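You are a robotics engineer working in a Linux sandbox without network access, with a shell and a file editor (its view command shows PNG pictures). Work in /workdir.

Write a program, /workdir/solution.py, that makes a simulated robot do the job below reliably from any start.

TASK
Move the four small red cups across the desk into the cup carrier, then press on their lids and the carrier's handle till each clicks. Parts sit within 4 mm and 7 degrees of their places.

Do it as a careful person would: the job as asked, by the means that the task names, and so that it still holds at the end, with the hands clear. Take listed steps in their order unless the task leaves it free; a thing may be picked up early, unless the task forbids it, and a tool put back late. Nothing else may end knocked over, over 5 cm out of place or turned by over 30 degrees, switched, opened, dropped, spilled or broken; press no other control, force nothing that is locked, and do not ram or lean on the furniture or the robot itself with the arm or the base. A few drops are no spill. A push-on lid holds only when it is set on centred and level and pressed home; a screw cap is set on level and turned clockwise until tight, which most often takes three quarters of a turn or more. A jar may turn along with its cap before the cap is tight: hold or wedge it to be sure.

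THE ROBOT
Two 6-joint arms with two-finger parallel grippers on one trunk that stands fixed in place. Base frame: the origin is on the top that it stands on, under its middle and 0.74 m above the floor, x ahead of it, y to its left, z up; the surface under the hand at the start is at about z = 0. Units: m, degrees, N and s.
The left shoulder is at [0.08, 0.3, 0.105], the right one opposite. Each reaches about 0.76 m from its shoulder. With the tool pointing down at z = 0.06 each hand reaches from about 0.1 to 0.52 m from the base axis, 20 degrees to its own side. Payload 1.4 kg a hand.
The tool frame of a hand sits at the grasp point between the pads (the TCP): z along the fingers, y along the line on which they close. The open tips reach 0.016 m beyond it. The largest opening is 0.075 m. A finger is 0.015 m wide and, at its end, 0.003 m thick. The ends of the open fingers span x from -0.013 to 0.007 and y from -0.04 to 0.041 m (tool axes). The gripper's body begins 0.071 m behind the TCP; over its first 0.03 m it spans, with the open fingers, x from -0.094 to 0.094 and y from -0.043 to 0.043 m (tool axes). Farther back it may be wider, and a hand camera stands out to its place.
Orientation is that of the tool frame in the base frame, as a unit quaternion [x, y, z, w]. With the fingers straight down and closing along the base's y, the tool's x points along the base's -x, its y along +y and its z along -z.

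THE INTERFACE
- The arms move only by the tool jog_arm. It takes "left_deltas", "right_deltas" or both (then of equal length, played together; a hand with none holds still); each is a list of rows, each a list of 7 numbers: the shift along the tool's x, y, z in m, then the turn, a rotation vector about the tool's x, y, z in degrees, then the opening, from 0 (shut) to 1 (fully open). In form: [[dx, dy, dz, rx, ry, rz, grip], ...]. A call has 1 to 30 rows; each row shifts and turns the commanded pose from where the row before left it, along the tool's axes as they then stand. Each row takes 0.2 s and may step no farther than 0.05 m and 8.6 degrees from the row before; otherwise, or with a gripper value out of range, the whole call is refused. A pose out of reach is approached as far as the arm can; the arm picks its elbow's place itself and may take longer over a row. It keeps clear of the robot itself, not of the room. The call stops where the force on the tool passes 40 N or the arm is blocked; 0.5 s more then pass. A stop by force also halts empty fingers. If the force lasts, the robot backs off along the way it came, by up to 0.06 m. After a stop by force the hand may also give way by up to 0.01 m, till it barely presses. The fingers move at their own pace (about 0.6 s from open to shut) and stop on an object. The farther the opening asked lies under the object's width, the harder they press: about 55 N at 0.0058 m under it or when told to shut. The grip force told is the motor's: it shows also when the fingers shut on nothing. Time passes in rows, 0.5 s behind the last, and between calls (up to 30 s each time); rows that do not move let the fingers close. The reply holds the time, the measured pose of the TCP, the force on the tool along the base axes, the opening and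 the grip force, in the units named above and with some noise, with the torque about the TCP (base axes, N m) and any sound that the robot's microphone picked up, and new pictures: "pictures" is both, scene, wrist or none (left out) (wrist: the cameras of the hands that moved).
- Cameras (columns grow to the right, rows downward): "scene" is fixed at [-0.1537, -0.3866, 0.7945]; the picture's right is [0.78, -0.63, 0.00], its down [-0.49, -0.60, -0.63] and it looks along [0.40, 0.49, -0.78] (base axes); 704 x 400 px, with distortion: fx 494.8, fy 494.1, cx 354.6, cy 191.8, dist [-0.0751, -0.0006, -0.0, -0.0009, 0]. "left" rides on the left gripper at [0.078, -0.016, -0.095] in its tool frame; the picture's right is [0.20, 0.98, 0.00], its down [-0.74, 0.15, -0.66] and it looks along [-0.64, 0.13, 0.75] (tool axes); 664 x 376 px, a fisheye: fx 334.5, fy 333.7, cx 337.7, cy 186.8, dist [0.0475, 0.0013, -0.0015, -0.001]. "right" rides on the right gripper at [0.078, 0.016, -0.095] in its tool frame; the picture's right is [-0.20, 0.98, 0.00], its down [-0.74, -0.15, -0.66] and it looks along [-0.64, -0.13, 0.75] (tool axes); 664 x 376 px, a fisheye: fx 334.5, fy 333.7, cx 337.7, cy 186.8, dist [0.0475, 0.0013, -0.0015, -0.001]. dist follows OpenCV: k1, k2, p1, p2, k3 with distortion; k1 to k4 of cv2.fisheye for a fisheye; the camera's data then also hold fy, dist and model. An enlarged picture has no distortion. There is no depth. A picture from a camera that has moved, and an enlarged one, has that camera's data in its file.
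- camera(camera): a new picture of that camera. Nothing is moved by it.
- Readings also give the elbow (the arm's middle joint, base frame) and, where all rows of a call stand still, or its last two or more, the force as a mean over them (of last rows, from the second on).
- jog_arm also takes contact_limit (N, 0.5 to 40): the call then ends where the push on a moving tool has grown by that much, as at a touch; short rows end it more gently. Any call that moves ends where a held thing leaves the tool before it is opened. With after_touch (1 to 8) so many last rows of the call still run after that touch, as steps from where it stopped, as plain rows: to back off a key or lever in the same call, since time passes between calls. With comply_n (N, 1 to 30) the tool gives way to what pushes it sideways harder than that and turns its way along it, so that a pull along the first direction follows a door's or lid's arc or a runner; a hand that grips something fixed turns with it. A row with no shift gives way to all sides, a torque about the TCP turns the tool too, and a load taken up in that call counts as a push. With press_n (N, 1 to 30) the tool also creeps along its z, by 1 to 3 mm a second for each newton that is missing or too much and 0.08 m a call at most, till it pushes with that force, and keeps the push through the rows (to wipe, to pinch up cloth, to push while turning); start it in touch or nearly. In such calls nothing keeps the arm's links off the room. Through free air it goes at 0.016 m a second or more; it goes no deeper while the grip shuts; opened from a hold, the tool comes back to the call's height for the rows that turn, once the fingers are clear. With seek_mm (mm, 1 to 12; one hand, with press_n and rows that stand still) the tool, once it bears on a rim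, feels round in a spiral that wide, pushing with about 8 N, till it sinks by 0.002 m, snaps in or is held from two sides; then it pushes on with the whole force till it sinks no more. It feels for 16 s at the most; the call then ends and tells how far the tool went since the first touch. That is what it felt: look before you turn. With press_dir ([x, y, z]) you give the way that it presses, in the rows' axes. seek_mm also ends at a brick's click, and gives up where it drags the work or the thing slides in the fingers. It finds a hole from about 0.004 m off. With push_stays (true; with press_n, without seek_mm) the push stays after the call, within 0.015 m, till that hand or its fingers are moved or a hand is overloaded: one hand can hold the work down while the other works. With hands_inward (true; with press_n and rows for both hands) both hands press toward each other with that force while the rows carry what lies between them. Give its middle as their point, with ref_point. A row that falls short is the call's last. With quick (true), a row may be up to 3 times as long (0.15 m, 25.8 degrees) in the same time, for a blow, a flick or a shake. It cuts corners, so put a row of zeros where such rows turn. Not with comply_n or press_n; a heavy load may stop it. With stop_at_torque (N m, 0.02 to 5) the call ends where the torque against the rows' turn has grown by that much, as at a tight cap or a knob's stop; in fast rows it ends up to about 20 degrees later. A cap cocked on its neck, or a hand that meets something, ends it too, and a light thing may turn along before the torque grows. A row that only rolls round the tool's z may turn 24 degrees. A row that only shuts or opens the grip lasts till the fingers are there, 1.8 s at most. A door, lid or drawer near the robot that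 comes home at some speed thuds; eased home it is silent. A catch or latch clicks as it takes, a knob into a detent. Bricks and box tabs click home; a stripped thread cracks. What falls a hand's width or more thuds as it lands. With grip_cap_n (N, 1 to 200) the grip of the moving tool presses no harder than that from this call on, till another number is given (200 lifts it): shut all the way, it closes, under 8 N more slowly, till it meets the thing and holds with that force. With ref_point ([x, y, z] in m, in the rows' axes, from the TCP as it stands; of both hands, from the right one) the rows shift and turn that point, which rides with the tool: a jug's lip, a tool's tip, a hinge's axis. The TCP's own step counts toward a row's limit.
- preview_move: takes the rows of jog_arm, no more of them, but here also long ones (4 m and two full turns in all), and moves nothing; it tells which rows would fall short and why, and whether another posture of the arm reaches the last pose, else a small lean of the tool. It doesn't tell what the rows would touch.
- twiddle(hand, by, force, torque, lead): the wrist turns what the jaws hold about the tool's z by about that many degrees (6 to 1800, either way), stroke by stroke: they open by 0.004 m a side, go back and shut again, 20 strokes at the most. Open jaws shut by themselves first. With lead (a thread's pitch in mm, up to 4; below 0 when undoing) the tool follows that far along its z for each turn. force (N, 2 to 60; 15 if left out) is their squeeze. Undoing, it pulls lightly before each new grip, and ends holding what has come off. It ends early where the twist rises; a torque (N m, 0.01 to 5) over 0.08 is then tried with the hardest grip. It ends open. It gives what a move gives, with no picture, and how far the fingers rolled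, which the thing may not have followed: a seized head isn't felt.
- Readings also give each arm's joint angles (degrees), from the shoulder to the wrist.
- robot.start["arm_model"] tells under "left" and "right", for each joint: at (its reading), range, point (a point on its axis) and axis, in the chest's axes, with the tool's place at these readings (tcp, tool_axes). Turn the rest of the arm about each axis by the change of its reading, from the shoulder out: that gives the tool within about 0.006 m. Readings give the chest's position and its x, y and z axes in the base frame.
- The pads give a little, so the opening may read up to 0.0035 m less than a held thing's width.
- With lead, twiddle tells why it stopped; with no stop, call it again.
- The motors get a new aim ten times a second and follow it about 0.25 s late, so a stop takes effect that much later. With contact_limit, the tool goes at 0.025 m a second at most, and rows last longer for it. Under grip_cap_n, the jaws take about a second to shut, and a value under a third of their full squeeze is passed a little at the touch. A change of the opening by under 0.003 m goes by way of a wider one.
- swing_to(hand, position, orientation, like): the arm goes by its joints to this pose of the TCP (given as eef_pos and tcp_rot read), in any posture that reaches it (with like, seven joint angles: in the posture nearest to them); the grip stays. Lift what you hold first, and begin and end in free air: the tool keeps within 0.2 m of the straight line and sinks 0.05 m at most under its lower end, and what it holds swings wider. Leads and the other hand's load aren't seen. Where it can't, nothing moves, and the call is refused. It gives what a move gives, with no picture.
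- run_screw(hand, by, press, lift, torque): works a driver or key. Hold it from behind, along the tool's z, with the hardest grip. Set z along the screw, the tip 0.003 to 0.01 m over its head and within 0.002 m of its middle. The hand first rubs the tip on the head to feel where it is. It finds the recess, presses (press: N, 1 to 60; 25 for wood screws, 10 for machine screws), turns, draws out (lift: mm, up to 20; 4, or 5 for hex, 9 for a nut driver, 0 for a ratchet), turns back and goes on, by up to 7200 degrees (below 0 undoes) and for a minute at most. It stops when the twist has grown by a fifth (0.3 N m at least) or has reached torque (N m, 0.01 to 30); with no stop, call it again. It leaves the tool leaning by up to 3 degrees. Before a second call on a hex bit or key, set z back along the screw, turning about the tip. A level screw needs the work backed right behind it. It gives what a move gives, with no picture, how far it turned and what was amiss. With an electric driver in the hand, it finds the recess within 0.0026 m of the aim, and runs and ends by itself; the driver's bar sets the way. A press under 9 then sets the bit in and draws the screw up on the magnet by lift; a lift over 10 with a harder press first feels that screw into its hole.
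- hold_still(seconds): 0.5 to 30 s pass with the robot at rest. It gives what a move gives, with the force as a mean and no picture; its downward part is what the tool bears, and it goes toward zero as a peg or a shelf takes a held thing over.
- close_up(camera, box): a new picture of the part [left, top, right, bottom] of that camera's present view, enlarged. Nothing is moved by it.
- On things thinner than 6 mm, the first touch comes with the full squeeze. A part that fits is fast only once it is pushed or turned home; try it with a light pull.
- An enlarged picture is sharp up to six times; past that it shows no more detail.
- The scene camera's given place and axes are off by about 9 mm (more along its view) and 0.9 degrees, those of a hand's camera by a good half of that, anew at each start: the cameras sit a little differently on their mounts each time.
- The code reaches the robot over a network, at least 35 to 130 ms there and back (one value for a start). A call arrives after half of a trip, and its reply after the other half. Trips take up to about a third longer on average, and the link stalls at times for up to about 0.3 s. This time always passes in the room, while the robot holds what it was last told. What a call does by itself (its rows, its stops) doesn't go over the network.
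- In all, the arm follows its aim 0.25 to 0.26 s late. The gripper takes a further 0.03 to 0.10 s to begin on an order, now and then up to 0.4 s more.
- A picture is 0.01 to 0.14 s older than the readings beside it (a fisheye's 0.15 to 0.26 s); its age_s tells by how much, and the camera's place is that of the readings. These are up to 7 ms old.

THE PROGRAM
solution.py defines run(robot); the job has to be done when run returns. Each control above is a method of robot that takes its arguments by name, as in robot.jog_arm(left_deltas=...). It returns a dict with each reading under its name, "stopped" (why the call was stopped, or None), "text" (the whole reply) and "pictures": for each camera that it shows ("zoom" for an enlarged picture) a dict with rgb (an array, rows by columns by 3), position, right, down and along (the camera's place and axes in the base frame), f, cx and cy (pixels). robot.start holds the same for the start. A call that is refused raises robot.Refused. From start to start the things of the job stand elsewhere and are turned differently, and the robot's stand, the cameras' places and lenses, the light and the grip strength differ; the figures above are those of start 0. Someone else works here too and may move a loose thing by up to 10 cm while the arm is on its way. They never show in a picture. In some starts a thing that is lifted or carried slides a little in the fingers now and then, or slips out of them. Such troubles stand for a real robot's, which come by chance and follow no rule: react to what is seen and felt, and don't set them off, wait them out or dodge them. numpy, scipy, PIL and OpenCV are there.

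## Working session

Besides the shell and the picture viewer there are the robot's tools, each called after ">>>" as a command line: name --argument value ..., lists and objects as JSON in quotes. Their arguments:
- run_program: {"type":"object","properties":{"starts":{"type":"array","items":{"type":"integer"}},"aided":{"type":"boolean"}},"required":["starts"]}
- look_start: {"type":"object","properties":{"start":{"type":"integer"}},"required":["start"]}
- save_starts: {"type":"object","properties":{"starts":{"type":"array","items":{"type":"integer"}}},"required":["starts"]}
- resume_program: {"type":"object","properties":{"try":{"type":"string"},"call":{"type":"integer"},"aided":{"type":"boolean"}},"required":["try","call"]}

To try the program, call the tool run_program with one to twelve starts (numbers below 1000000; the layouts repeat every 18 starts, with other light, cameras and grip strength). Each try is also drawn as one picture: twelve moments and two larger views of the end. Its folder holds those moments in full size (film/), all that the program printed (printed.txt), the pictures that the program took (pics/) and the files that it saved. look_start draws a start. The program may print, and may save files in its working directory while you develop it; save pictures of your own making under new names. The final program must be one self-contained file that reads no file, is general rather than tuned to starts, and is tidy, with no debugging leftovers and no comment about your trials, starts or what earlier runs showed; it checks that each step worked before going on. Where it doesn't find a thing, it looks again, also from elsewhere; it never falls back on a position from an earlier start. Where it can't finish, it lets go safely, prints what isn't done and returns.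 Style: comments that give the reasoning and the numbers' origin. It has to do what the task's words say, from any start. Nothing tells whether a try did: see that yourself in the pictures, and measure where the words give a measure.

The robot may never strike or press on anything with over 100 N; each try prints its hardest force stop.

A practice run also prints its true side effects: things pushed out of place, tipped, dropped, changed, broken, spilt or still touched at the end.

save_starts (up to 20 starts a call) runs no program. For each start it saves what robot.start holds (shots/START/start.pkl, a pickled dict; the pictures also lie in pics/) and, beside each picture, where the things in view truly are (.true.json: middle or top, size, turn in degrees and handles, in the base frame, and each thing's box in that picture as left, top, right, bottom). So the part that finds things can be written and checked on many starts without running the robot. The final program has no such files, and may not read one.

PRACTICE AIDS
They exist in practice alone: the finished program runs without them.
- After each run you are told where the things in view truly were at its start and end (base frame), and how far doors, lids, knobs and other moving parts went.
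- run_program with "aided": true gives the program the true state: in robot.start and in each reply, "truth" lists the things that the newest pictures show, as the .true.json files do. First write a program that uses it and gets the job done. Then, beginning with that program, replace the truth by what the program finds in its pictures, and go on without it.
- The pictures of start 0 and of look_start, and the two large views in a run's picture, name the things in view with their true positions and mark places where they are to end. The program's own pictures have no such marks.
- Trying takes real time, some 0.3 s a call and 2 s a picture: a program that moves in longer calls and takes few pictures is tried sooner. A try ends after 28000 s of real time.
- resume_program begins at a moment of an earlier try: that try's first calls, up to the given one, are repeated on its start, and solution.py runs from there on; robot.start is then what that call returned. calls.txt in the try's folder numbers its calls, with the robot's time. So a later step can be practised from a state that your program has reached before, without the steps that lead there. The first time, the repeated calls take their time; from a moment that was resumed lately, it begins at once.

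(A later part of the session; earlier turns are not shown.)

View /workdir/dev/m0.png

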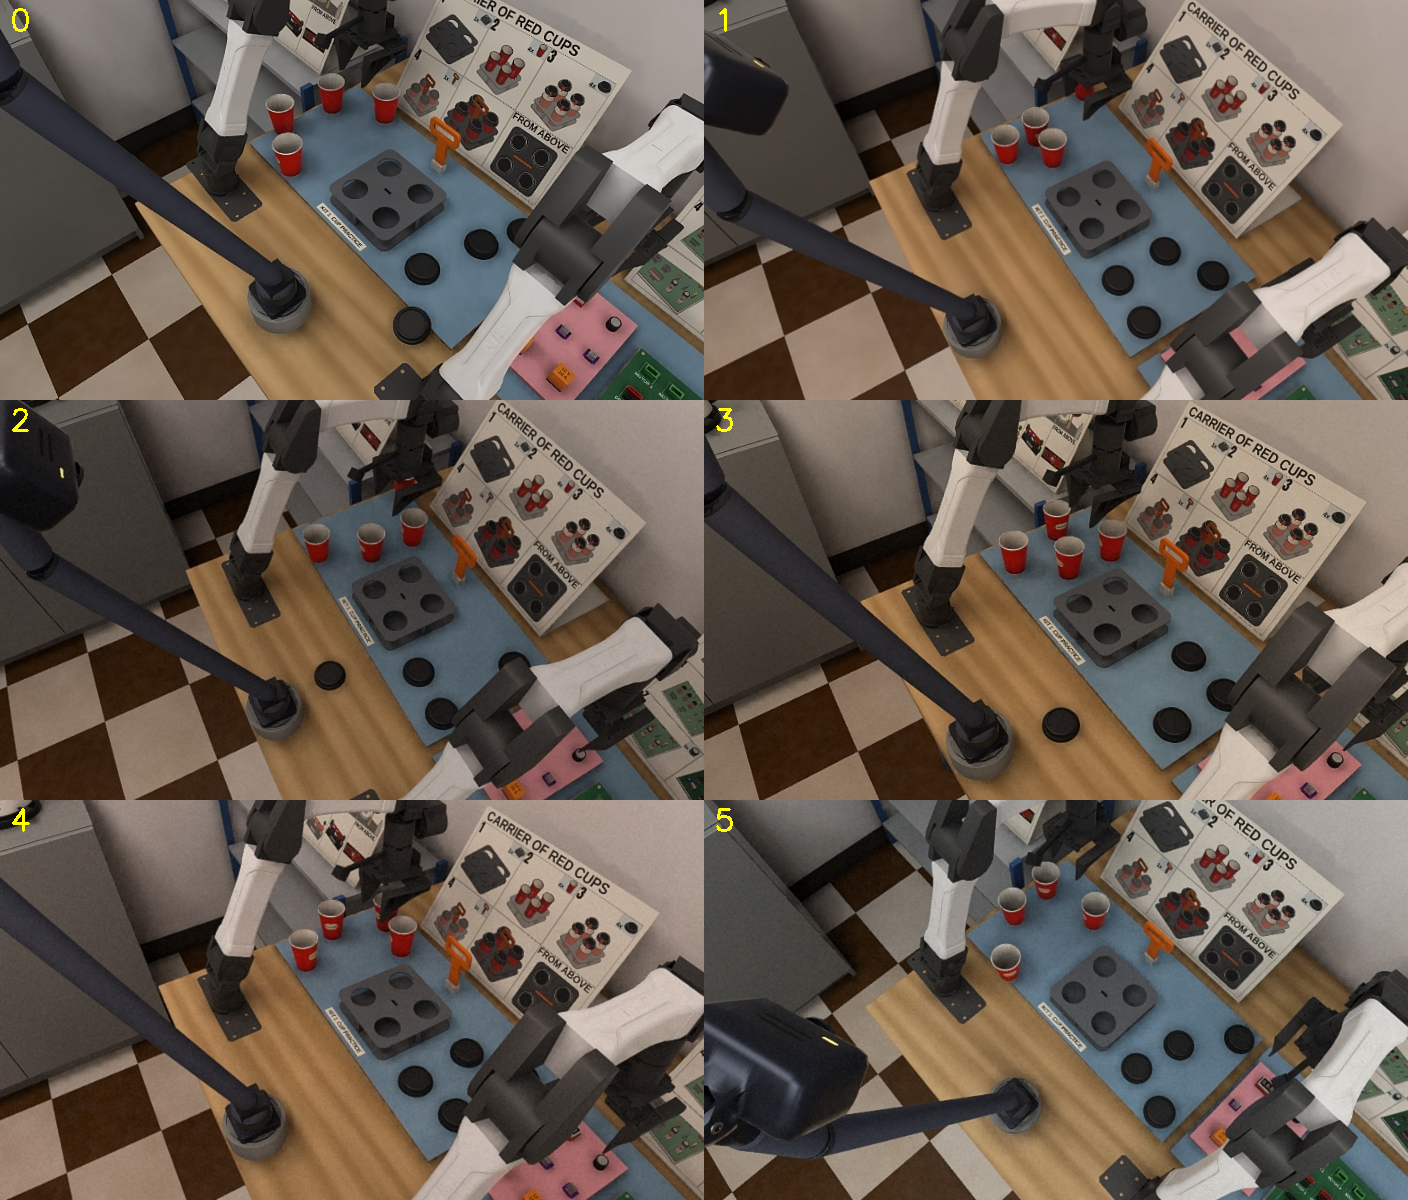

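View /workdir/dev/m1.png

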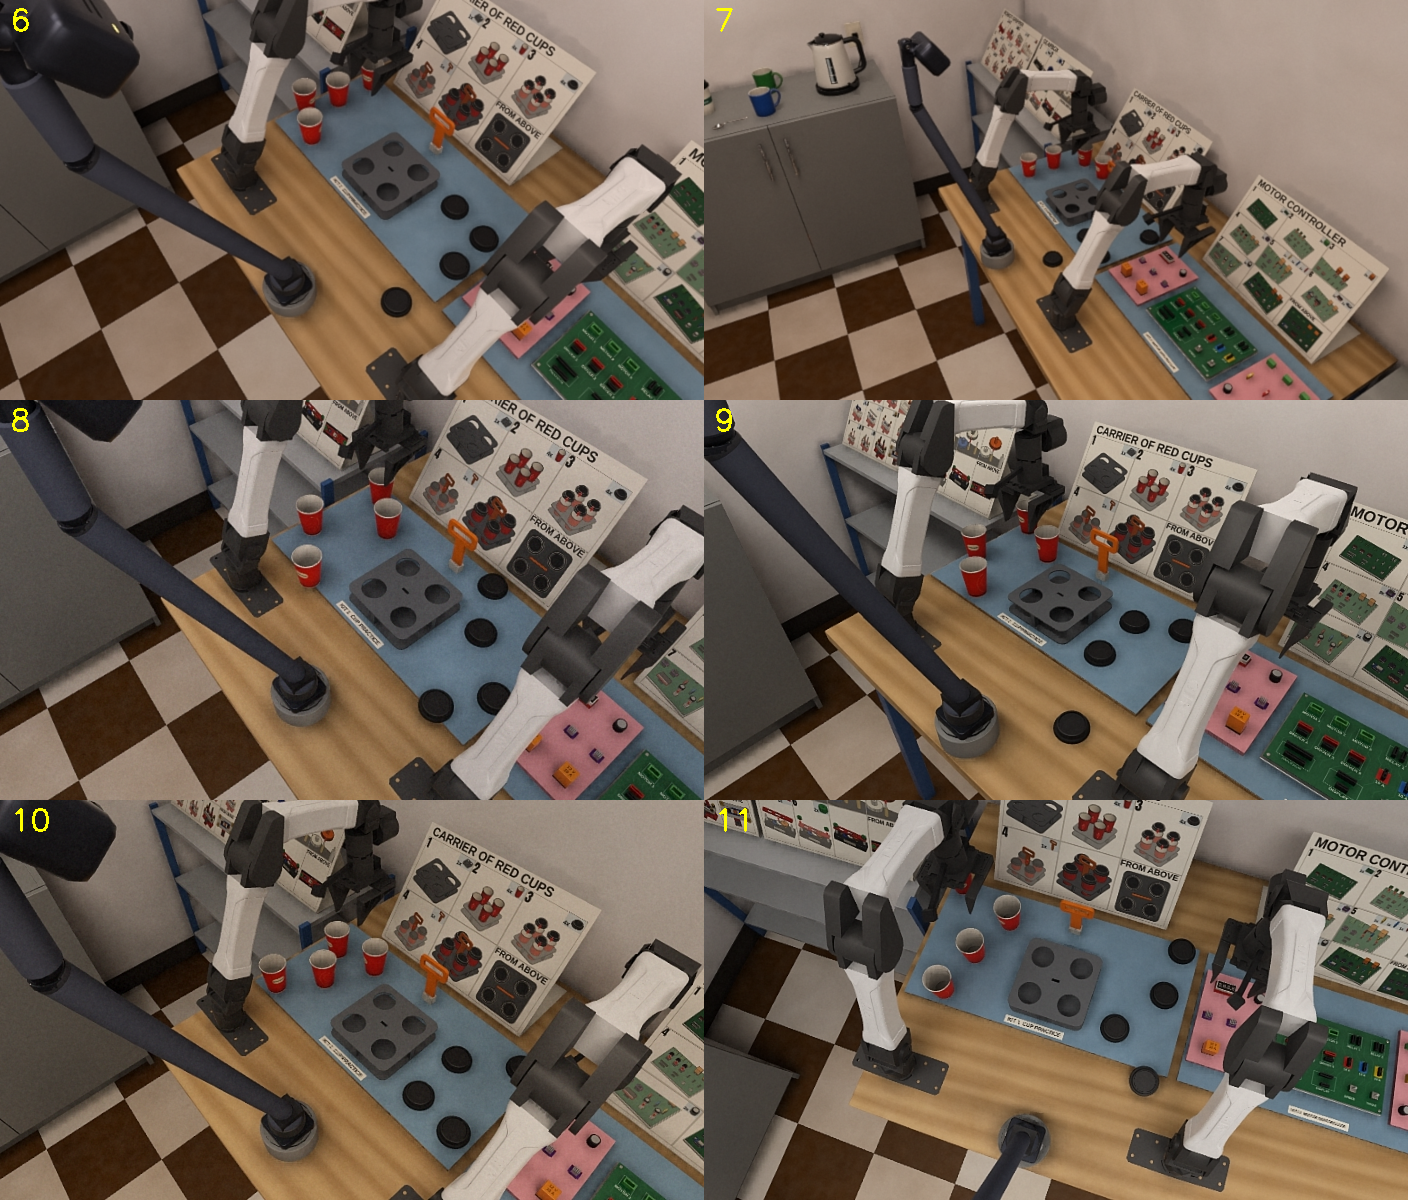

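View /workdir/dev/m2.png

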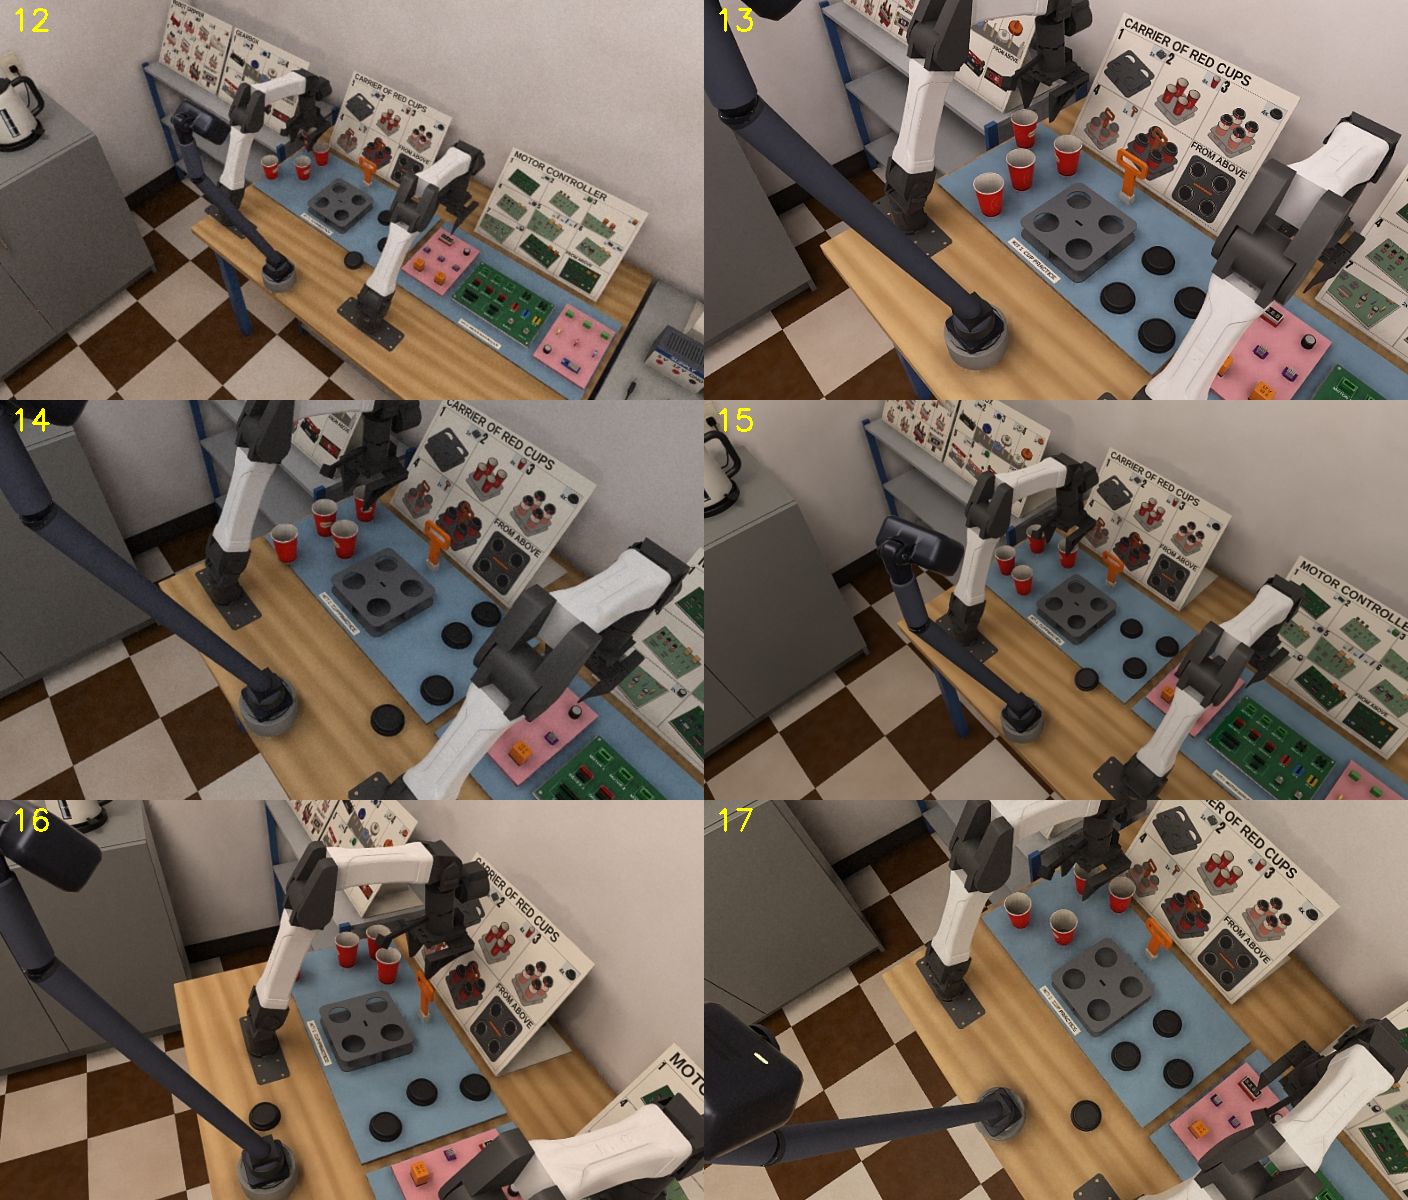

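```bash
cd /workdir; python3 -c "
import json
for c in ['scene','left','right']:
  for t in json.load(open(f'shots/16/pics/000_{c}.true.json'))['things']: print(c,t)
"
cat > solution.py <<'E'
def run(robot):
    r=robot.close_up(camera='scene', box=[400,10,620,220])
    print(r['text'])
    print({k:v for k,v in r['pictures']['zoom'].items() if k!='rgb'}, r['pictures']['zoom']['rgb'].shape)
    robot.close_up(camera='scene', box=[300,170,430,290])
    robot.close_up(camera='scene', box=[395,140,460,215])
    robot.close_up(camera='scene', box=[390,235,500,325])
    robot.close_up(camera='scene', box=[260,105,390,225])
    robot.close_up(camera='scene', box=[410,95,560,230])
    print(r.get('truth'))
E
```

```text
scene {'name': 'small red cup', 'centre': [0.399, 0.481, 0.048], 'size': [0.057, 0.056, 0.076], 'yaw': -165.0, 'tilt': 0, 'foot_top_z': [0.01, 0.086], 'box': [366, 125, 390, 161]}
scene {'name': 'small red cup', 'centre': [0.388, 0.392, 0.048], 'size': [0.057, 0.056, 0.076], 'yaw': -120.0, 'tilt': 0, 'foot_top_z': [0.01, 0.086], 'box': [376, 147, 401, 185]}
scene {'name': 'small red cup', 'centre': [0.318, 0.481, 0.048], 'size': [0.057, 0.056, 0.076], 'yaw': -102.0, 'tilt': 0, 'foot_top_z': [0.01, 0.086], 'box': [335, 132, 359, 169]}
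scene {'name': 'small red cup', 'centre': [0.173, 0.478, 0.048], 'size': [0.057, 0.056, 0.076], 'yaw': 173.0, 'tilt': 0, 'foot_top_z': [0.01, 0.086], 'box': [295, 170, 300, 183]}
scene {'name': 'small black lid', 'centre': [0.325, 0.064, 0.018], 'size': [0.062, 0.062, 0.015], 'yaw': 103.0, 'tilt': 0, 'foot_top_z': [0.01, 0.025], 'box': [406, 278, 438, 306]}
scene {'name': 'small black lid', 'centre': [0.429, 0.037, 0.018], 'size': [0.062, 0.062, 0.015], 'yaw': 179.0, 'tilt': 0, 'foot_top_z': [0.01, 0.025], 'box': [459, 273, 491, 302]}
scene {'name': 'small black lid', 'centre': [0.228, 0.018, 0.018], 'size': [0.062, 0.062, 0.015], 'yaw': -100.0, 'tilt': 0, 'foot_top_z': [0.01, 0.025], 'box': [369, 312, 402, 343]}
scene {'name': 'small black lid', 'centre': [0.022, 0.125, 0.008], 'size': [0.062, 0.062, 0.015], 'yaw': 124.0, 'tilt': 0, 'foot_top_z': [0.0, 0.015], 'box': [249, 302, 281, 331]}
scene {'name': 'carrier handle', 'centre': [0.411, 0.245, 0.072], 'size': [0.072, 0.007, 0.118], 'yaw': -90.0, 'tilt': 5, 'foot_top_z': [0.012, 0.131], 'box': [416, 170, 434, 216]}
scene {'name': 'encoder knob', 'centre': [0.38, -0.18, 0.028], 'size': [0.02, 0.02, 0.016], 'yaw': -90.0, 'tilt': 0, 'foot_top_z': [0.02, 0.036], 'box': [507, 384, 519, 398]}
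scene {'name': 'controller main board', 'centre': [0.3, -0.355, 0.027], 'size': [0.25, 0.17, 0.034], 'yaw': -90.0, 'tilt': 0, 'foot_top_z': [0.01, 0.044]}
scene {'name': 'controller kit board', 'centre': [0.31, -0.355, 0.01], 'size': [0.6, 0.3, 0.02], 'yaw': -90.0, 'tilt': 0, 'foot_top_z': [0.0, 0.02], 'box': [366, 321, 526, 410]}
scene {'name': 'cup leaflet', 'centre': [0.582, 0.26, 0.133], 'size': [0.42, 0.193, 0.265], 'yaw': -90.0, 'tilt': 0, 'foot_top_z': [0.0, 0.265], 'box': [413, 51, 595, 278]}
scene {'name': 'driver module', 'centre': [0.31, -0.187, 0.024], 'size': [0.021, 0.016, 0.022], 'yaw': -90.0, 'tilt': 0, 'foot_top_z': [0.013, 0.035]}
scene {'name': 'cup practice board', 'centre': [0.31, 0.26, 0.015], 'size': [0.59, 0.3, 0.03], 'yaw': -90.0, 'tilt': 0, 'foot_top_z': [0.0, 0.03], 'box': [291, 139, 508, 366]}
scene {'name': 'cup carrier', 'centre': [0.275, 0.245, 0.029], 'size': [0.164, 0.164, 0.037], 'yaw': -90.0, 'tilt': 0, 'foot_top_z': [0.01, 0.047], 'box': [319, 190, 414, 272]}
left {'name': 'small red cup', 'centre': [0.399, 0.481, 0.048], 'size': [0.057, 0.056, 0.076], 'yaw': -165.0, 'tilt': 0, 'foot_top_z': [0.01, 0.086], 'box': [558, 56, 661, 175]}
left {'name': 'small red cup', 'centre': [0.388, 0.392, 0.048], 'size': [0.057, 0.056, 0.076], 'yaw': -120.0, 'tilt': 0, 'foot_top_z': [0.01, 0.086], 'box': [456, 4, 590, 141]}
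left {'name': 'small red cup', 'centre': [0.318, 0.481, 0.048], 'size': [0.057, 0.056, 0.076], 'yaw': -102.0, 'tilt': 0, 'foot_top_z': [0.01, 0.086], 'box': [580, -65, 733, 100]}
left {'name': 'small red cup', 'centre': [0.173, 0.478, 0.048], 'size': [0.057, 0.056, 0.076], 'yaw': 173.0, 'tilt': 0, 'foot_top_z': [0.01, 0.086]}
left {'name': 'small black lid', 'centre': [0.325, 0.064, 0.018], 'size': [0.062, 0.062, 0.015], 'yaw': 103.0, 'tilt': 0, 'foot_top_z': [0.01, 0.025], 'box': [-27, -166, 99, -24]}
left {'name': 'small black lid', 'centre': [0.429, 0.037, 0.018], 'size': [0.062, 0.062, 0.015], 'yaw': 179.0, 'tilt': 0, 'foot_top_z': [0.01, 0.025], 'box': [-19, -21, 69, 85]}
left {'name': 'small black lid', 'centre': [0.228, 0.018, 0.018], 'size': [0.062, 0.062, 0.015], 'yaw': -100.0, 'tilt': 0, 'foot_top_z': [0.01, 0.025]}
left {'name': 'small black lid', 'centre': [0.022, 0.125, 0.008], 'size': [0.062, 0.062, 0.015], 'yaw': 124.0, 'tilt': 0, 'foot_top_z': [0.0, 0.015]}
left {'name': 'carrier handle', 'centre': [0.411, 0.245, 0.072], 'size': [0.072, 0.007, 0.118], 'yaw': -90.0, 'tilt': 5, 'foot_top_z': [0.012, 0.131], 'box': [129, 27, 317, 146]}
left {'name': 'encoder knob', 'centre': [0.38, -0.18, 0.028], 'size': [0.02, 0.02, 0.016], 'yaw': -90.0, 'tilt': 0, 'foot_top_z': [0.02, 0.036]}
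left {'name': 'controller main board', 'centre': [0.3, -0.355, 0.027], 'size': [0.25, 0.17, 0.034], 'yaw': -90.0, 'tilt': 0, 'foot_top_z': [0.01, 0.044]}
left {'name': 'controller kit board', 'centre': [0.31, -0.355, 0.01], 'size': [0.6, 0.3, 0.02], 'yaw': -90.0, 'tilt': 0, 'foot_top_z': [0.0, 0.02], 'box': [-54, -8, -3, 78]}
left {'name': 'cup leaflet', 'centre': [0.582, 0.26, 0.133], 'size': [0.42, 0.193, 0.265], 'yaw': -90.0, 'tilt': 0, 'foot_top_z': [0.0, 0.265], 'box': [-27, 75, 516, 487]}
left {'name': 'driver module', 'centre': [0.31, -0.187, 0.024], 'size': [0.021, 0.016, 0.022], 'yaw': -90.0, 'tilt': 0, 'foot_top_z': [0.013, 0.035]}
left {'name': 'cup practice board', 'centre': [0.31, 0.26, 0.015], 'size': [0.59, 0.3, 0.03], 'yaw': -90.0, 'tilt': 0, 'foot_top_z': [0.0, 0.03], 'box': [-63, -128, 738, 162]}
left {'name': 'cup carrier', 'centre': [0.275, 0.245, 0.029], 'size': [0.164, 0.164, 0.037], 'yaw': -90.0, 'tilt': 0, 'foot_top_z': [0.01, 0.047], 'box': [37, -197, 546, 17]}
right {'name': 'small red cup', 'centre': [0.399, 0.481, 0.048], 'size': [0.057, 0.056, 0.076], 'yaw': -165.0, 'tilt': 0, 'foot_top_z': [0.01, 0.086]}
right {'name': 'small red cup', 'centre': [0.388, 0.392, 0.048], 'size': [0.057, 0.056, 0.076], 'yaw': -120.0, 'tilt': 0, 'foot_top_z': [0.01, 0.086]}
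right {'name': 'small red cup', 'centre': [0.318, 0.481, 0.048], 'size': [0.057, 0.056, 0.076], 'yaw': -102.0, 'tilt': 0, 'foot_top_z': [0.01, 0.086]}
right {'name': 'small red cup', 'centre': [0.173, 0.478, 0.048], 'size': [0.057, 0.056, 0.076], 'yaw': 173.0, 'tilt': 0, 'foot_top_z': [0.01, 0.086]}
right {'name': 'small black lid', 'centre': [0.325, 0.064, 0.018], 'size': [0.062, 0.062, 0.015], 'yaw': 103.0, 'tilt': 0, 'foot_top_z': [0.01, 0.025]}
right {'name': 'small black lid', 'centre': [0.429, 0.037, 0.018], 'size': [0.062, 0.062, 0.015], 'yaw': 179.0, 'tilt': 0, 'foot_top_z': [0.01, 0.025], 'box': [671, 13, 734, 108]}
right {'name': 'small black lid', 'centre': [0.228, 0.018, 0.018], 'size': [0.062, 0.062, 0.015], 'yaw': -100.0, 'tilt': 0, 'foot_top_z': [0.01, 0.025]}
right {'name': 'small black lid', 'centre': [0.022, 0.125, 0.008], 'size': [0.062, 0.062, 0.015], 'yaw': 124.0, 'tilt': 0, 'foot_top_z': [0.0, 0.015]}
right {'name': 'carrier handle', 'centre': [0.411, 0.245, 0.072], 'size': [0.072, 0.007, 0.118], 'yaw': -90.0, 'tilt': 5, 'foot_top_z': [0.012, 0.131]}
right {'name': 'encoder knob', 'centre': [0.38, -0.18, 0.028], 'size': [0.02, 0.02, 0.016], 'yaw': -90.0, 'tilt': 0, 'foot_top_z': [0.02, 0.036], 'box': [505, -5, 555, 42]}
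right {'name': 'controller main board', 'centre': [0.3, -0.355, 0.027], 'size': [0.25, 0.17, 0.034], 'yaw': -90.0, 'tilt': 0, 'foot_top_z': [0.01, 0.044], 'box': [-62, -210, 457, 143]}
right {'name': 'controller kit board', 'centre': [0.31, -0.355, 0.01], 'size': [0.6, 0.3, 0.02], 'yaw': -90.0, 'tilt': 0, 'foot_top_z': [0.0, 0.02], 'box': [-63, -128, 739, 208]}
right {'name': 'cup leaflet', 'centre': [0.582, 0.26, 0.133], 'size': [0.42, 0.193, 0.265], 'yaw': -90.0, 'tilt': 0, 'foot_top_z': [0.0, 0.265], 'box': [627, 79, 734, 294]}
right {'name': 'driver module', 'centre': [0.31, -0.187, 0.024], 'size': [0.021, 0.016, 0.022], 'yaw': -90.0, 'tilt': 0, 'foot_top_z': [0.013, 0.035], 'box': [480, -130, 544, -78]}
right {'name': 'cup practice board', 'centre': [0.31, 0.26, 0.015], 'size': [0.59, 0.3, 0.03], 'yaw': -90.0, 'tilt': 0, 'foot_top_z': [0.0, 0.03], 'box': [568, -148, 735, 120]}
right {'name': 'cup carrier', 'centre': [0.275, 0.245, 0.029], 'size': [0.164, 0.164, 0.037], 'yaw': -90.0, 'tilt': 0, 'foot_top_z': [0.01, 0.047]}
```

>>> run_program --starts '[13]' --aided true

```text
start 13: the program ran to its end; ended at 1 s after 6 calls; force stops 0; side effects: none; picture: runs/003_start13/film.png
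truly, at the start (base frame, m): small red cup middle [0.38, 0.321, 0.048], turned 8.0 degrees; small red cup middle [0.388, 0.192, 0.048], turned -120.0 degrees; small red cup middle [0.287, 0.224, 0.048], turned 90.0 degrees; small red cup middle [0.195, 0.21, 0.048], turned 85.0 degrees; small black lid middle [0.34, -0.1, 0.018], turned -90.0 degrees; small black lid middle [0.312, -0.198, 0.018], turned -113.0 degrees; small black lid middle [0.225, -0.103, 0.018], turned -90.0 degrees; small black lid middle [0.218, -0.196, 0.018], turned -90.0 degrees; carrier handle middle [0.415, 0.045, 0.071], turned -90.0 degrees; display module middle [0.38, -0.305, 0.022], turned -90.0 degrees; encoder knob middle [0.38, -0.38, 0.028], turned -90.0 degrees; driver module middle [0.31, -0.281, 0.024], turned -90.0 degrees; driver module middle [0.31, -0.334, 0.024], turned -90.0 degrees; driver module middle [0.31, -0.387, 0.024], turned -90.0 degrees; plug-in relay middle [0.24, -0.3, 0.033], turned -90.0 degrees; plug-in relay middle [0.24, -0.375, 0.033], turned -90.0 degrees
truly, at the end (base frame, m): small red cup middle [0.38, 0.321, 0.048], turned 8.0 degrees; small red cup middle [0.388, 0.192, 0.048], turned -120.0 degrees; small red cup middle [0.287, 0.224, 0.048], turned 90.0 degrees; small red cup middle [0.195, 0.21, 0.048], turned 85.0 degrees; small black lid middle [0.34, -0.1, 0.018], turned -90.0 degrees; small black lid middle [0.312, -0.198, 0.018], turned -113.0 degrees; small black lid middle [0.225, -0.103, 0.018], turned -90.0 degrees; small black lid middle [0.218, -0.196, 0.018], turned -90.0 degrees; carrier handle middle [0.415, 0.045, 0.071], turned -90.0 degrees; display module middle [0.38, -0.305, 0.022], turned -90.0 degrees; encoder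 knob middle [0.38, -0.38, 0.028], turned -90.0 degrees; driver module middle [0.31, -0.281, 0.024], turned -90.0 degrees; driver module middle [0.31, -0.334, 0.024], turned -90.0 degrees; driver module middle [0.31, -0.387, 0.024], turned -90.0 degrees; plug-in relay middle [0.24, -0.3, 0.033], turned -90.0 degrees; plug-in relay middle [0.24, -0.375, 0.033], turned -90.0 degrees
6845,  0.    ]), 'down': array([-0.4974, -0.5298, -0.6869]), 'along': array([ 0.4702,  0.5008, -0.7267]), 'f': 950.4, 'cx': 59.5, 'cy': 343.9, 'age_s': 0.088} (397, 704, 3)
[{'name': 'small red cup', 'centre': [0.38, 0.321, 0.048], 'size': [0.057, 0.056, 0.076], 'yaw': 8.0, 'tilt': 0, 'foot_top_z': [0.01, 0.086]}, {'name': 'small red cup', 'centre': [0.388, 0.192, 0.048], 'size': [0.057, 0.056, 0.076], 'yaw': -120.0, 'tilt': 0, 'foot_top_z': [0.01, 0.086]}, {'name': 'small red cup', 'centre': [0.287, 0.224, 0.048], 'size': [0.057, 0.056, 0.076], 'yaw': 90.0, 'tilt': 0, 'foot_top_z': [0.01, 0.086]}, {'name': 'small red cup', 'centre': [0.195, 0.21, 0.048], 'size': [0.057, 0.056, 0.076], 'yaw': 85.0, 'tilt': 0, 'foot_top_z': [0.01, 0.086]}, {'name': 'small black lid', 'centre': [0.34, -0.1, 0.018], 'size': [0.062, 0.062, 0.015], 'yaw': -90.0, 'tilt': 0, 'foot_top_z': [0.01, 0.025]}, {'name': 'small black lid', 'centre': [0.312, -0.198, 0.018], 'size': [0.062, 0.062, 0.015], 'yaw': -113.0, 'tilt': 0, 'foot_top_z': [0.01, 0.025]}, {'name': 'small black lid', 'centre': [0.225, -0.103, 0.018], 'size': [0.062, 0.062, 0.015], 'yaw': -90.0, 'tilt': 0, 'foot_top_z': [0.01, 0.025]}, {'name': 'small black lid', 'centre': [0.218, -0.196, 0.018], 'size': [0.062, 0.062, 0.015], 'yaw': -90.0, 'tilt': 0, 'foot_top_z': [0.01, 0.025]}, {'name': 'carrier handle', 'centre': [0.415, 0.045, 0.071], 'size': [0.072, 0.007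, 0.118], 'yaw': -90.0, 'tilt': 0, 'foot_top_z': [0.012, 0.13]}, {'name': 'display module', 'centre': [0.38, -0.305, 0.022], 'size': [0.046, 0.026, 0.02], 'yaw': -90.0, 'tilt': 0, 'foot_top_z': [0.013, 0.032]}, {'name': 'encoder knob', 'centre': [0.38, -0.38, 0.028], 'size': [0.02, 0.02, 0.016], 'yaw': -90.0, 'tilt': 0, 'foot_top_z': [0.02, 0.036]}, {'name': 'driver module', 'centre': [0.31, -0.281, 0.024], 'size': [0.021, 0.016, 0.022], 'yaw': -90.0, 'tilt': 0, 'foot_top_z': [0.013, 0.035]}, {'name': 'driver module', 'centre': [0.31, -0.334, 0.024], 'size': [0.021, 0.016, 0.022], 'yaw': -90.0, 'tilt': 0, 'foot_top_z': [0.013, 0.035]}, {'name': 'driver module', 'centre': [0.31, -0.387, 0.024], 'size': [0.021, 0.016, 0.022], 'yaw': -90.0, 'tilt': 0, 'foot_top_z': [0.013, 0.035]}, {'name': 'plug-in relay', 'centre': [0.24, -0.3, 0.033], 'size': [0.027, 0.021, 0.042], 'yaw': -90.0, 'tilt': 0, 'foot_top_z': [0.013, 0.054]}, {'name': 'plug-in relay', 'centre': [0.24, -0.375, 0.033], 'size': [0.027, 0.021, 0.042], 'yaw': -90.0, 'tilt': 0, 'foot_top_z': [0.013, 0.054]}]
```

```bash
cd /workdir; ls runs/003_start13 runs/003_start13/pics; cat runs/003_start13/calls.txt; head -c 1500 runs/003_start13/printed.txt
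```

```text
runs/003_start13:
calls.txt
film
film.png
pics
printed.txt
solution.py

runs/003_start13/pics:
000_left.json
000_left.png
000_right.json
000_right.png
000_scene.json
000_scene.png
001_zoom.json
001_zoom.png
002_zoom.json
002_zoom.png
003_zoom.json
003_zoom.png
004_zoom.json
004_zoom.png
005_zoom.json
005_zoom.png
006_zoom.json
006_zoom.png
1 0.1 s close_up
2 0.2 s close_up
3 0.2 s close_up
4 0.3 s close_up
5 0.4 s close_up
6 0.5 s close_up
1.83 times; it has an f, cx and cy of its own
{'position': array([-0.1959, -0.385 ,  0.774 ]), 'right': array([ 0.729 , -0.6845,  0.    ]), 'down': array([-0.4974, -0.5298, -0.6869]), 'along': array([ 0.4702,  0.5008, -0.7267]), 'f': 950.4, 'cx': 59.5, 'cy': 343.9, 'age_s': 0.088} (397, 704, 3)
[{'name': 'small red cup', 'centre': [0.38, 0.321, 0.048], 'size': [0.057, 0.056, 0.076], 'yaw': 8.0, 'tilt': 0, 'foot_top_z': [0.01, 0.086]}, {'name': 'small red cup', 'centre': [0.388, 0.192, 0.048], 'size': [0.057, 0.056, 0.076], 'yaw': -120.0, 'tilt': 0, 'foot_top_z': [0.01, 0.086]}, {'name': 'small red cup', 'centre': [0.287, 0.224, 0.048], 'size': [0.057, 0.056, 0.076], 'yaw': 90.0, 'tilt': 0, 'foot_top_z': [0.01, 0.086]}, {'name': 'small red cup', 'centre': [0.195, 0.21, 0.048], 'size': [0.057, 0.056, 0.076], 'yaw': 85.0, 'tilt': 0, 'foot_top_z': [0.01, 0.086]}, {'name': 'small black lid', 'centre': [0.34, -0.1, 0.018], 'size': [0.062, 0.062, 0.015], 'yaw': -90.0, 'tilt': 0, 'foot_top_z': [0.01, 0.025]}, {'name': 'small black lid', 'centre': [0.312, -0.198, 0.018], 'size': [0.062, 0.062, 0.015], 'yaw': -113.0, 'tilt': 0, 'foot_top_z': [0.01, 0.025]}, {'name': 'small black lid', 'centre': [0.225, -0.103, 0.018], 'size': [0.062, 0.062, 0.015], 'yaw': -90.0, 'tilt': 0, 'foot_top_z': [0.01, 0.025]}, {'name': 'small black lid', 'centre':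 [0.218, -0.196, 0.018], 'size': [0.062, 0.062, 0.015], 'yaw': -90.0, 'tilt': 0, 'foot_top_z': [0.01, 0.025]}, {'name': 'carrier handle', 'centre': [
```

View /workdir/runs/003_start13/pics/001_zoom.png

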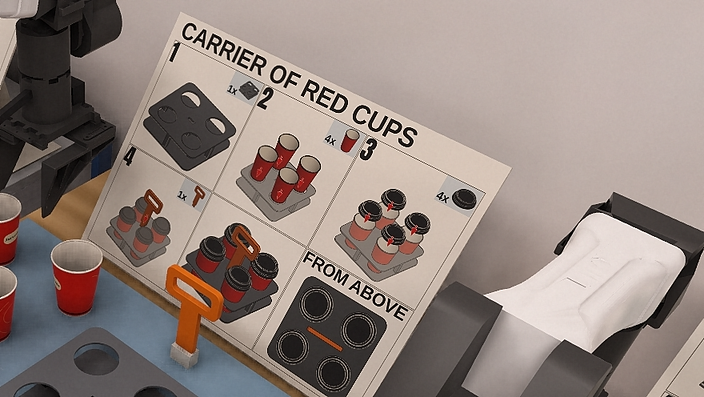

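View /workdir/runs/003_start13/pics/002_zoom.png

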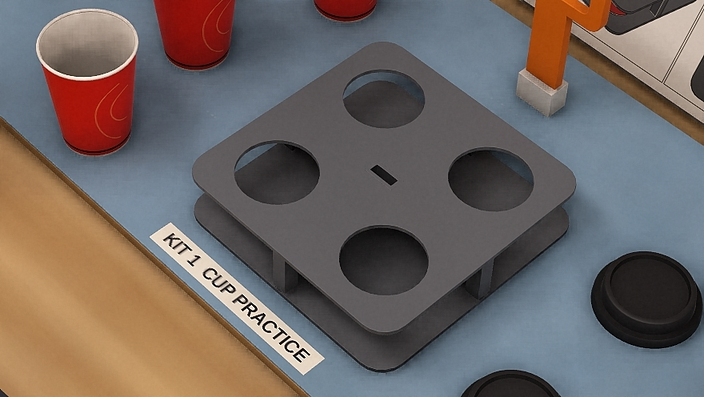

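View /workdir/runs/003_start13/pics/003_zoom.png

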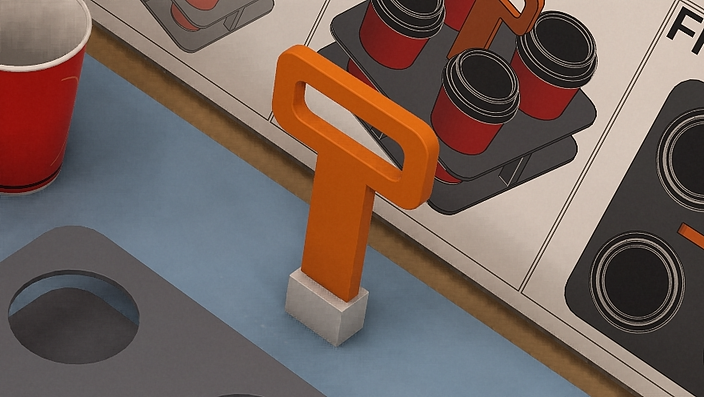

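View /workdir/runs/003_start13/pics/004_zoom.png

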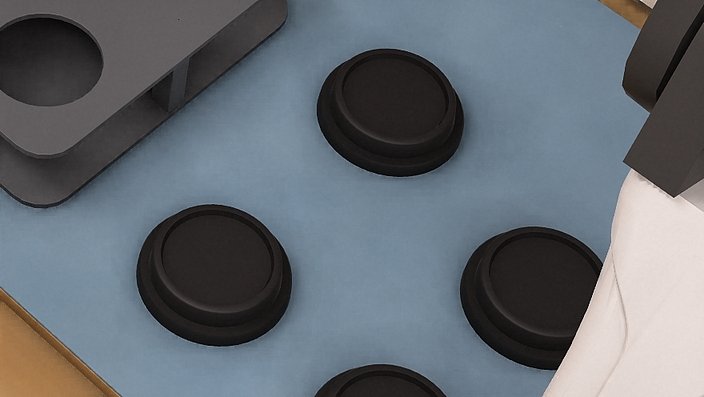

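View /workdir/runs/003_start13/pics/005_zoom.png

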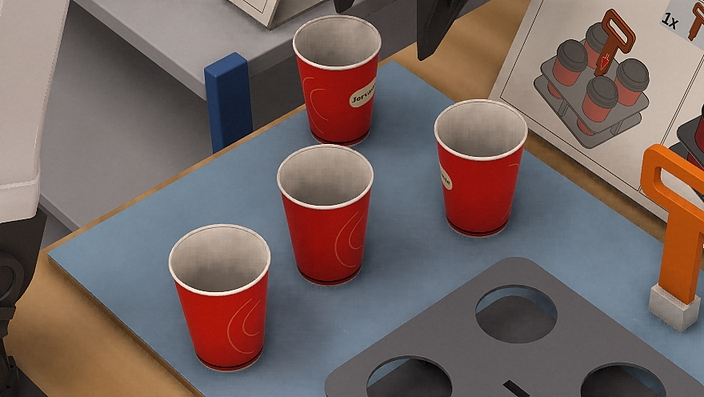

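View /workdir/runs/003_start13/film.png

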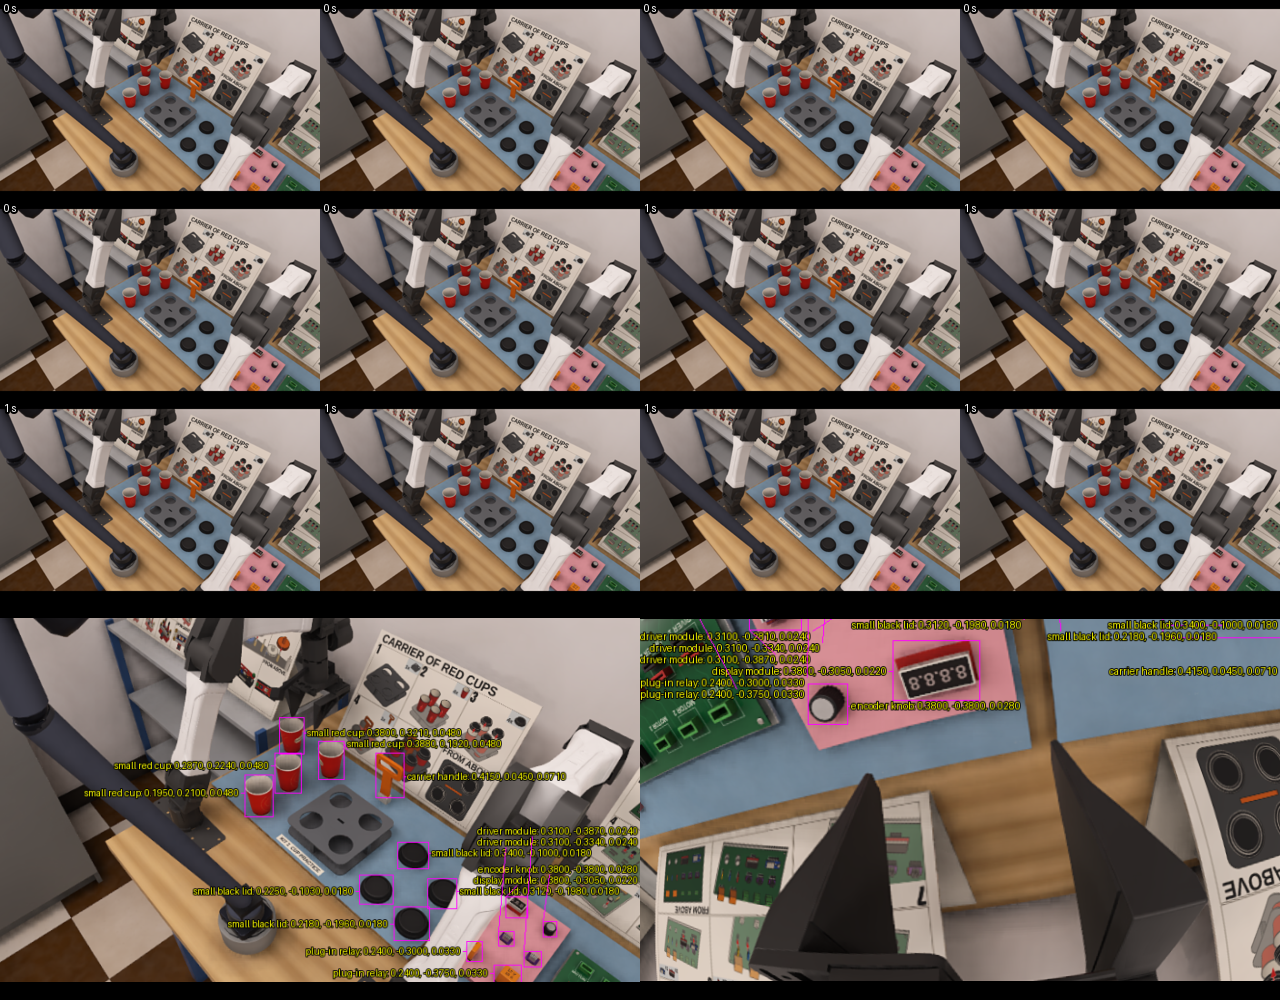

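```bash
cd /workdir; cat > dev/kin.py <<'E'
import numpy as np, pickle
from scipy.spatial.transform import Rotation as Rot
class Kin:
    def __init__(s, model, chest):
        k=[0,1,3,4,5,6]; s.k=k
        s.at=np.radians(np.array(model['at'])[k]); s.rng=np.radians(np.array(model['range'])[k])
        s.pt=np.array(model['point'])[k]+chest; s.ax=np.array(model['axis'])[k]; s.ax/=np.linalg.norm(s.ax,axis=1)[:,None]
        s.tcp=np.array(model['tcp'])+chest; s.R0=Rot.from_matrix(np.array(model['tool_axes']).T).as_matrix()
    def fk(s,q,jac=False):
        R=np.eye(3); t=np.zeros(3); A=[];P=[]
        for i in range(6):
            A.append(R@s.ax[i]); P.append(R@s.pt[i]+t)
            r=Rot.from_rotvec(s.ax[i]*(q[i]-s.at[i])).as_matrix()
            t=t+R@(s.pt[i]-r@s.pt[i]); R=R@r
        p=R@s.tcp+t; R=R@s.R0
        if not jac: return p,R
        A=np.array(A);P=np.array(P)
        return p,R,np.vstack([np.cross(A,p-P).T,A.T])
    def ik(s,p,R,q=None):
        q=s.at.copy() if q is None else q.copy()
        for _ in range(60):
            pp,RR,J=s.fk(q,True)
            e=np.r_[p-pp,Rot.from_matrix(R@RR.T).as_rotvec()]
            if np.abs(e).max()<1e-6: break
            d=np.linalg.solve(J.T@J+1e-5*np.eye(6),J.T@e)
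            q=q+d/max(1,np.abs(d).max()/0.3)
        return q,np.abs(e).max()
def toolR(az,pitch,roll=0):
    return (Rot.from_euler('z',az,degrees=True)*Rot.from_euler('y',180-pitch,degrees=True)*Rot.from_euler('z',roll,degrees=True)).as_matrix()
if __name__=='__main__':
    d=pickle.load(open('shots/0/start.pkl','rb'))
    K=Kin(d['arm_model']['left'],np.array(d['chest position']))
    print(toolR(0,20).round(2))
    for z in [0.02,0.075,0.095,0.12,0.15,0.18,0.22]:
        out=[]
        for pitch in [-10,0,10,15,20,25,30,40]:
            ok=[];q=None
            for r in np.arange(0.04,0.7,0.01):
                q,e=K.ik(np.array([0.06+r,0.3,z]),toolR(0,pitch))
                if e<1e-4 and (q>K.rng[:,0]+0.03).all() and (q<K.rng[:,1]-0.03).all(): ok.append(r)
            out.append(f'{pitch}:{min(ok):.2f}-{max(ok):.2f}' if ok else f'{pitch}:none')
        print(z,out)
E
python3 dev/kin.py
cat > solution.py <<'E'
import numpy as np, pickle
def run(robot):
    log=[]
    def j(rows,**k):
        r=robot.jog_arm(left_deltas=rows,**k); log.append((rows,k,r)); 
        print(np.sum(rows,0)[:6].round(4),r['time'],r['left_eef_pos'],r['left_tcp_rot'],r['left_joint angles'],r['left_contact_force'],r['stopped']); return r
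    print(robot.start['left_eef_pos'])
    for i in range(3): r=j([[0,0,0,0,0,0,1]])
    print(r['text'])
    j([[0.03,0,-0.015,0,0,0,1]]*2)
    j([[0,0,0,0,0,0,1]])
    for ax in range(3):
        for s in [1,-1]:
            for i in range(8):
                row=[0,0,0,0,0,0,1]; row[ax]=0.002*s
                j([row])
    r=robot.hold_still(seconds=2); print(r['text'])
    print(robot.preview_move(left_deltas=[[0,0,-0.1,0,0,0,1]])['text'])
    pickle.dump(log,open('log.pkl','wb'))
E
```

```text
[[-0.94  0.    0.34]
 [ 0.    1.    0.  ]
 [-0.34  0.   -0.94]]
0.02 ['-10:0.04-0.40', '0:0.04-0.46', '10:0.04-0.50', '15:0.04-0.53', '20:0.04-0.55', '25:0.04-0.57', '30:0.06-0.59', '40:0.11-0.64']
0.075 ['-10:0.04-0.36', '0:0.04-0.42', '10:0.04-0.48', '15:0.04-0.51', '20:0.04-0.53', '25:0.04-0.55', '30:0.04-0.57', '40:0.07-0.62']
0.095 ['-10:0.04-0.33', '0:0.04-0.41', '10:0.04-0.47', '15:0.04-0.50', '20:0.04-0.52', '25:0.04-0.54', '30:0.04-0.56', '40:0.05-0.61']
0.12 ['-10:0.09-0.28', '0:0.07-0.38', '10:0.06-0.45', '15:0.06-0.48', '20:0.05-0.50', '25:0.05-0.53', '30:0.05-0.55', '40:0.05-0.60']
0.15 ['-10:none', '0:0.12-0.33', '10:0.09-0.42', '15:0.08-0.46', '20:0.07-0.48', '25:0.07-0.51', '30:0.06-0.53', '40:0.05-0.58']
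0.18 ['-10:none', '0:none', '10:0.14-0.38', '15:0.12-0.42', '20:0.10-0.46', '25:0.09-0.49', '30:0.08-0.51', '40:0.06-0.57']
0.22 ['-10:none', '0:none', '10:none', '15:0.19-0.34', '20:0.15-0.40', '25:0.13-0.45', '30:0.11-0.48', '40:0.08-0.54']
```

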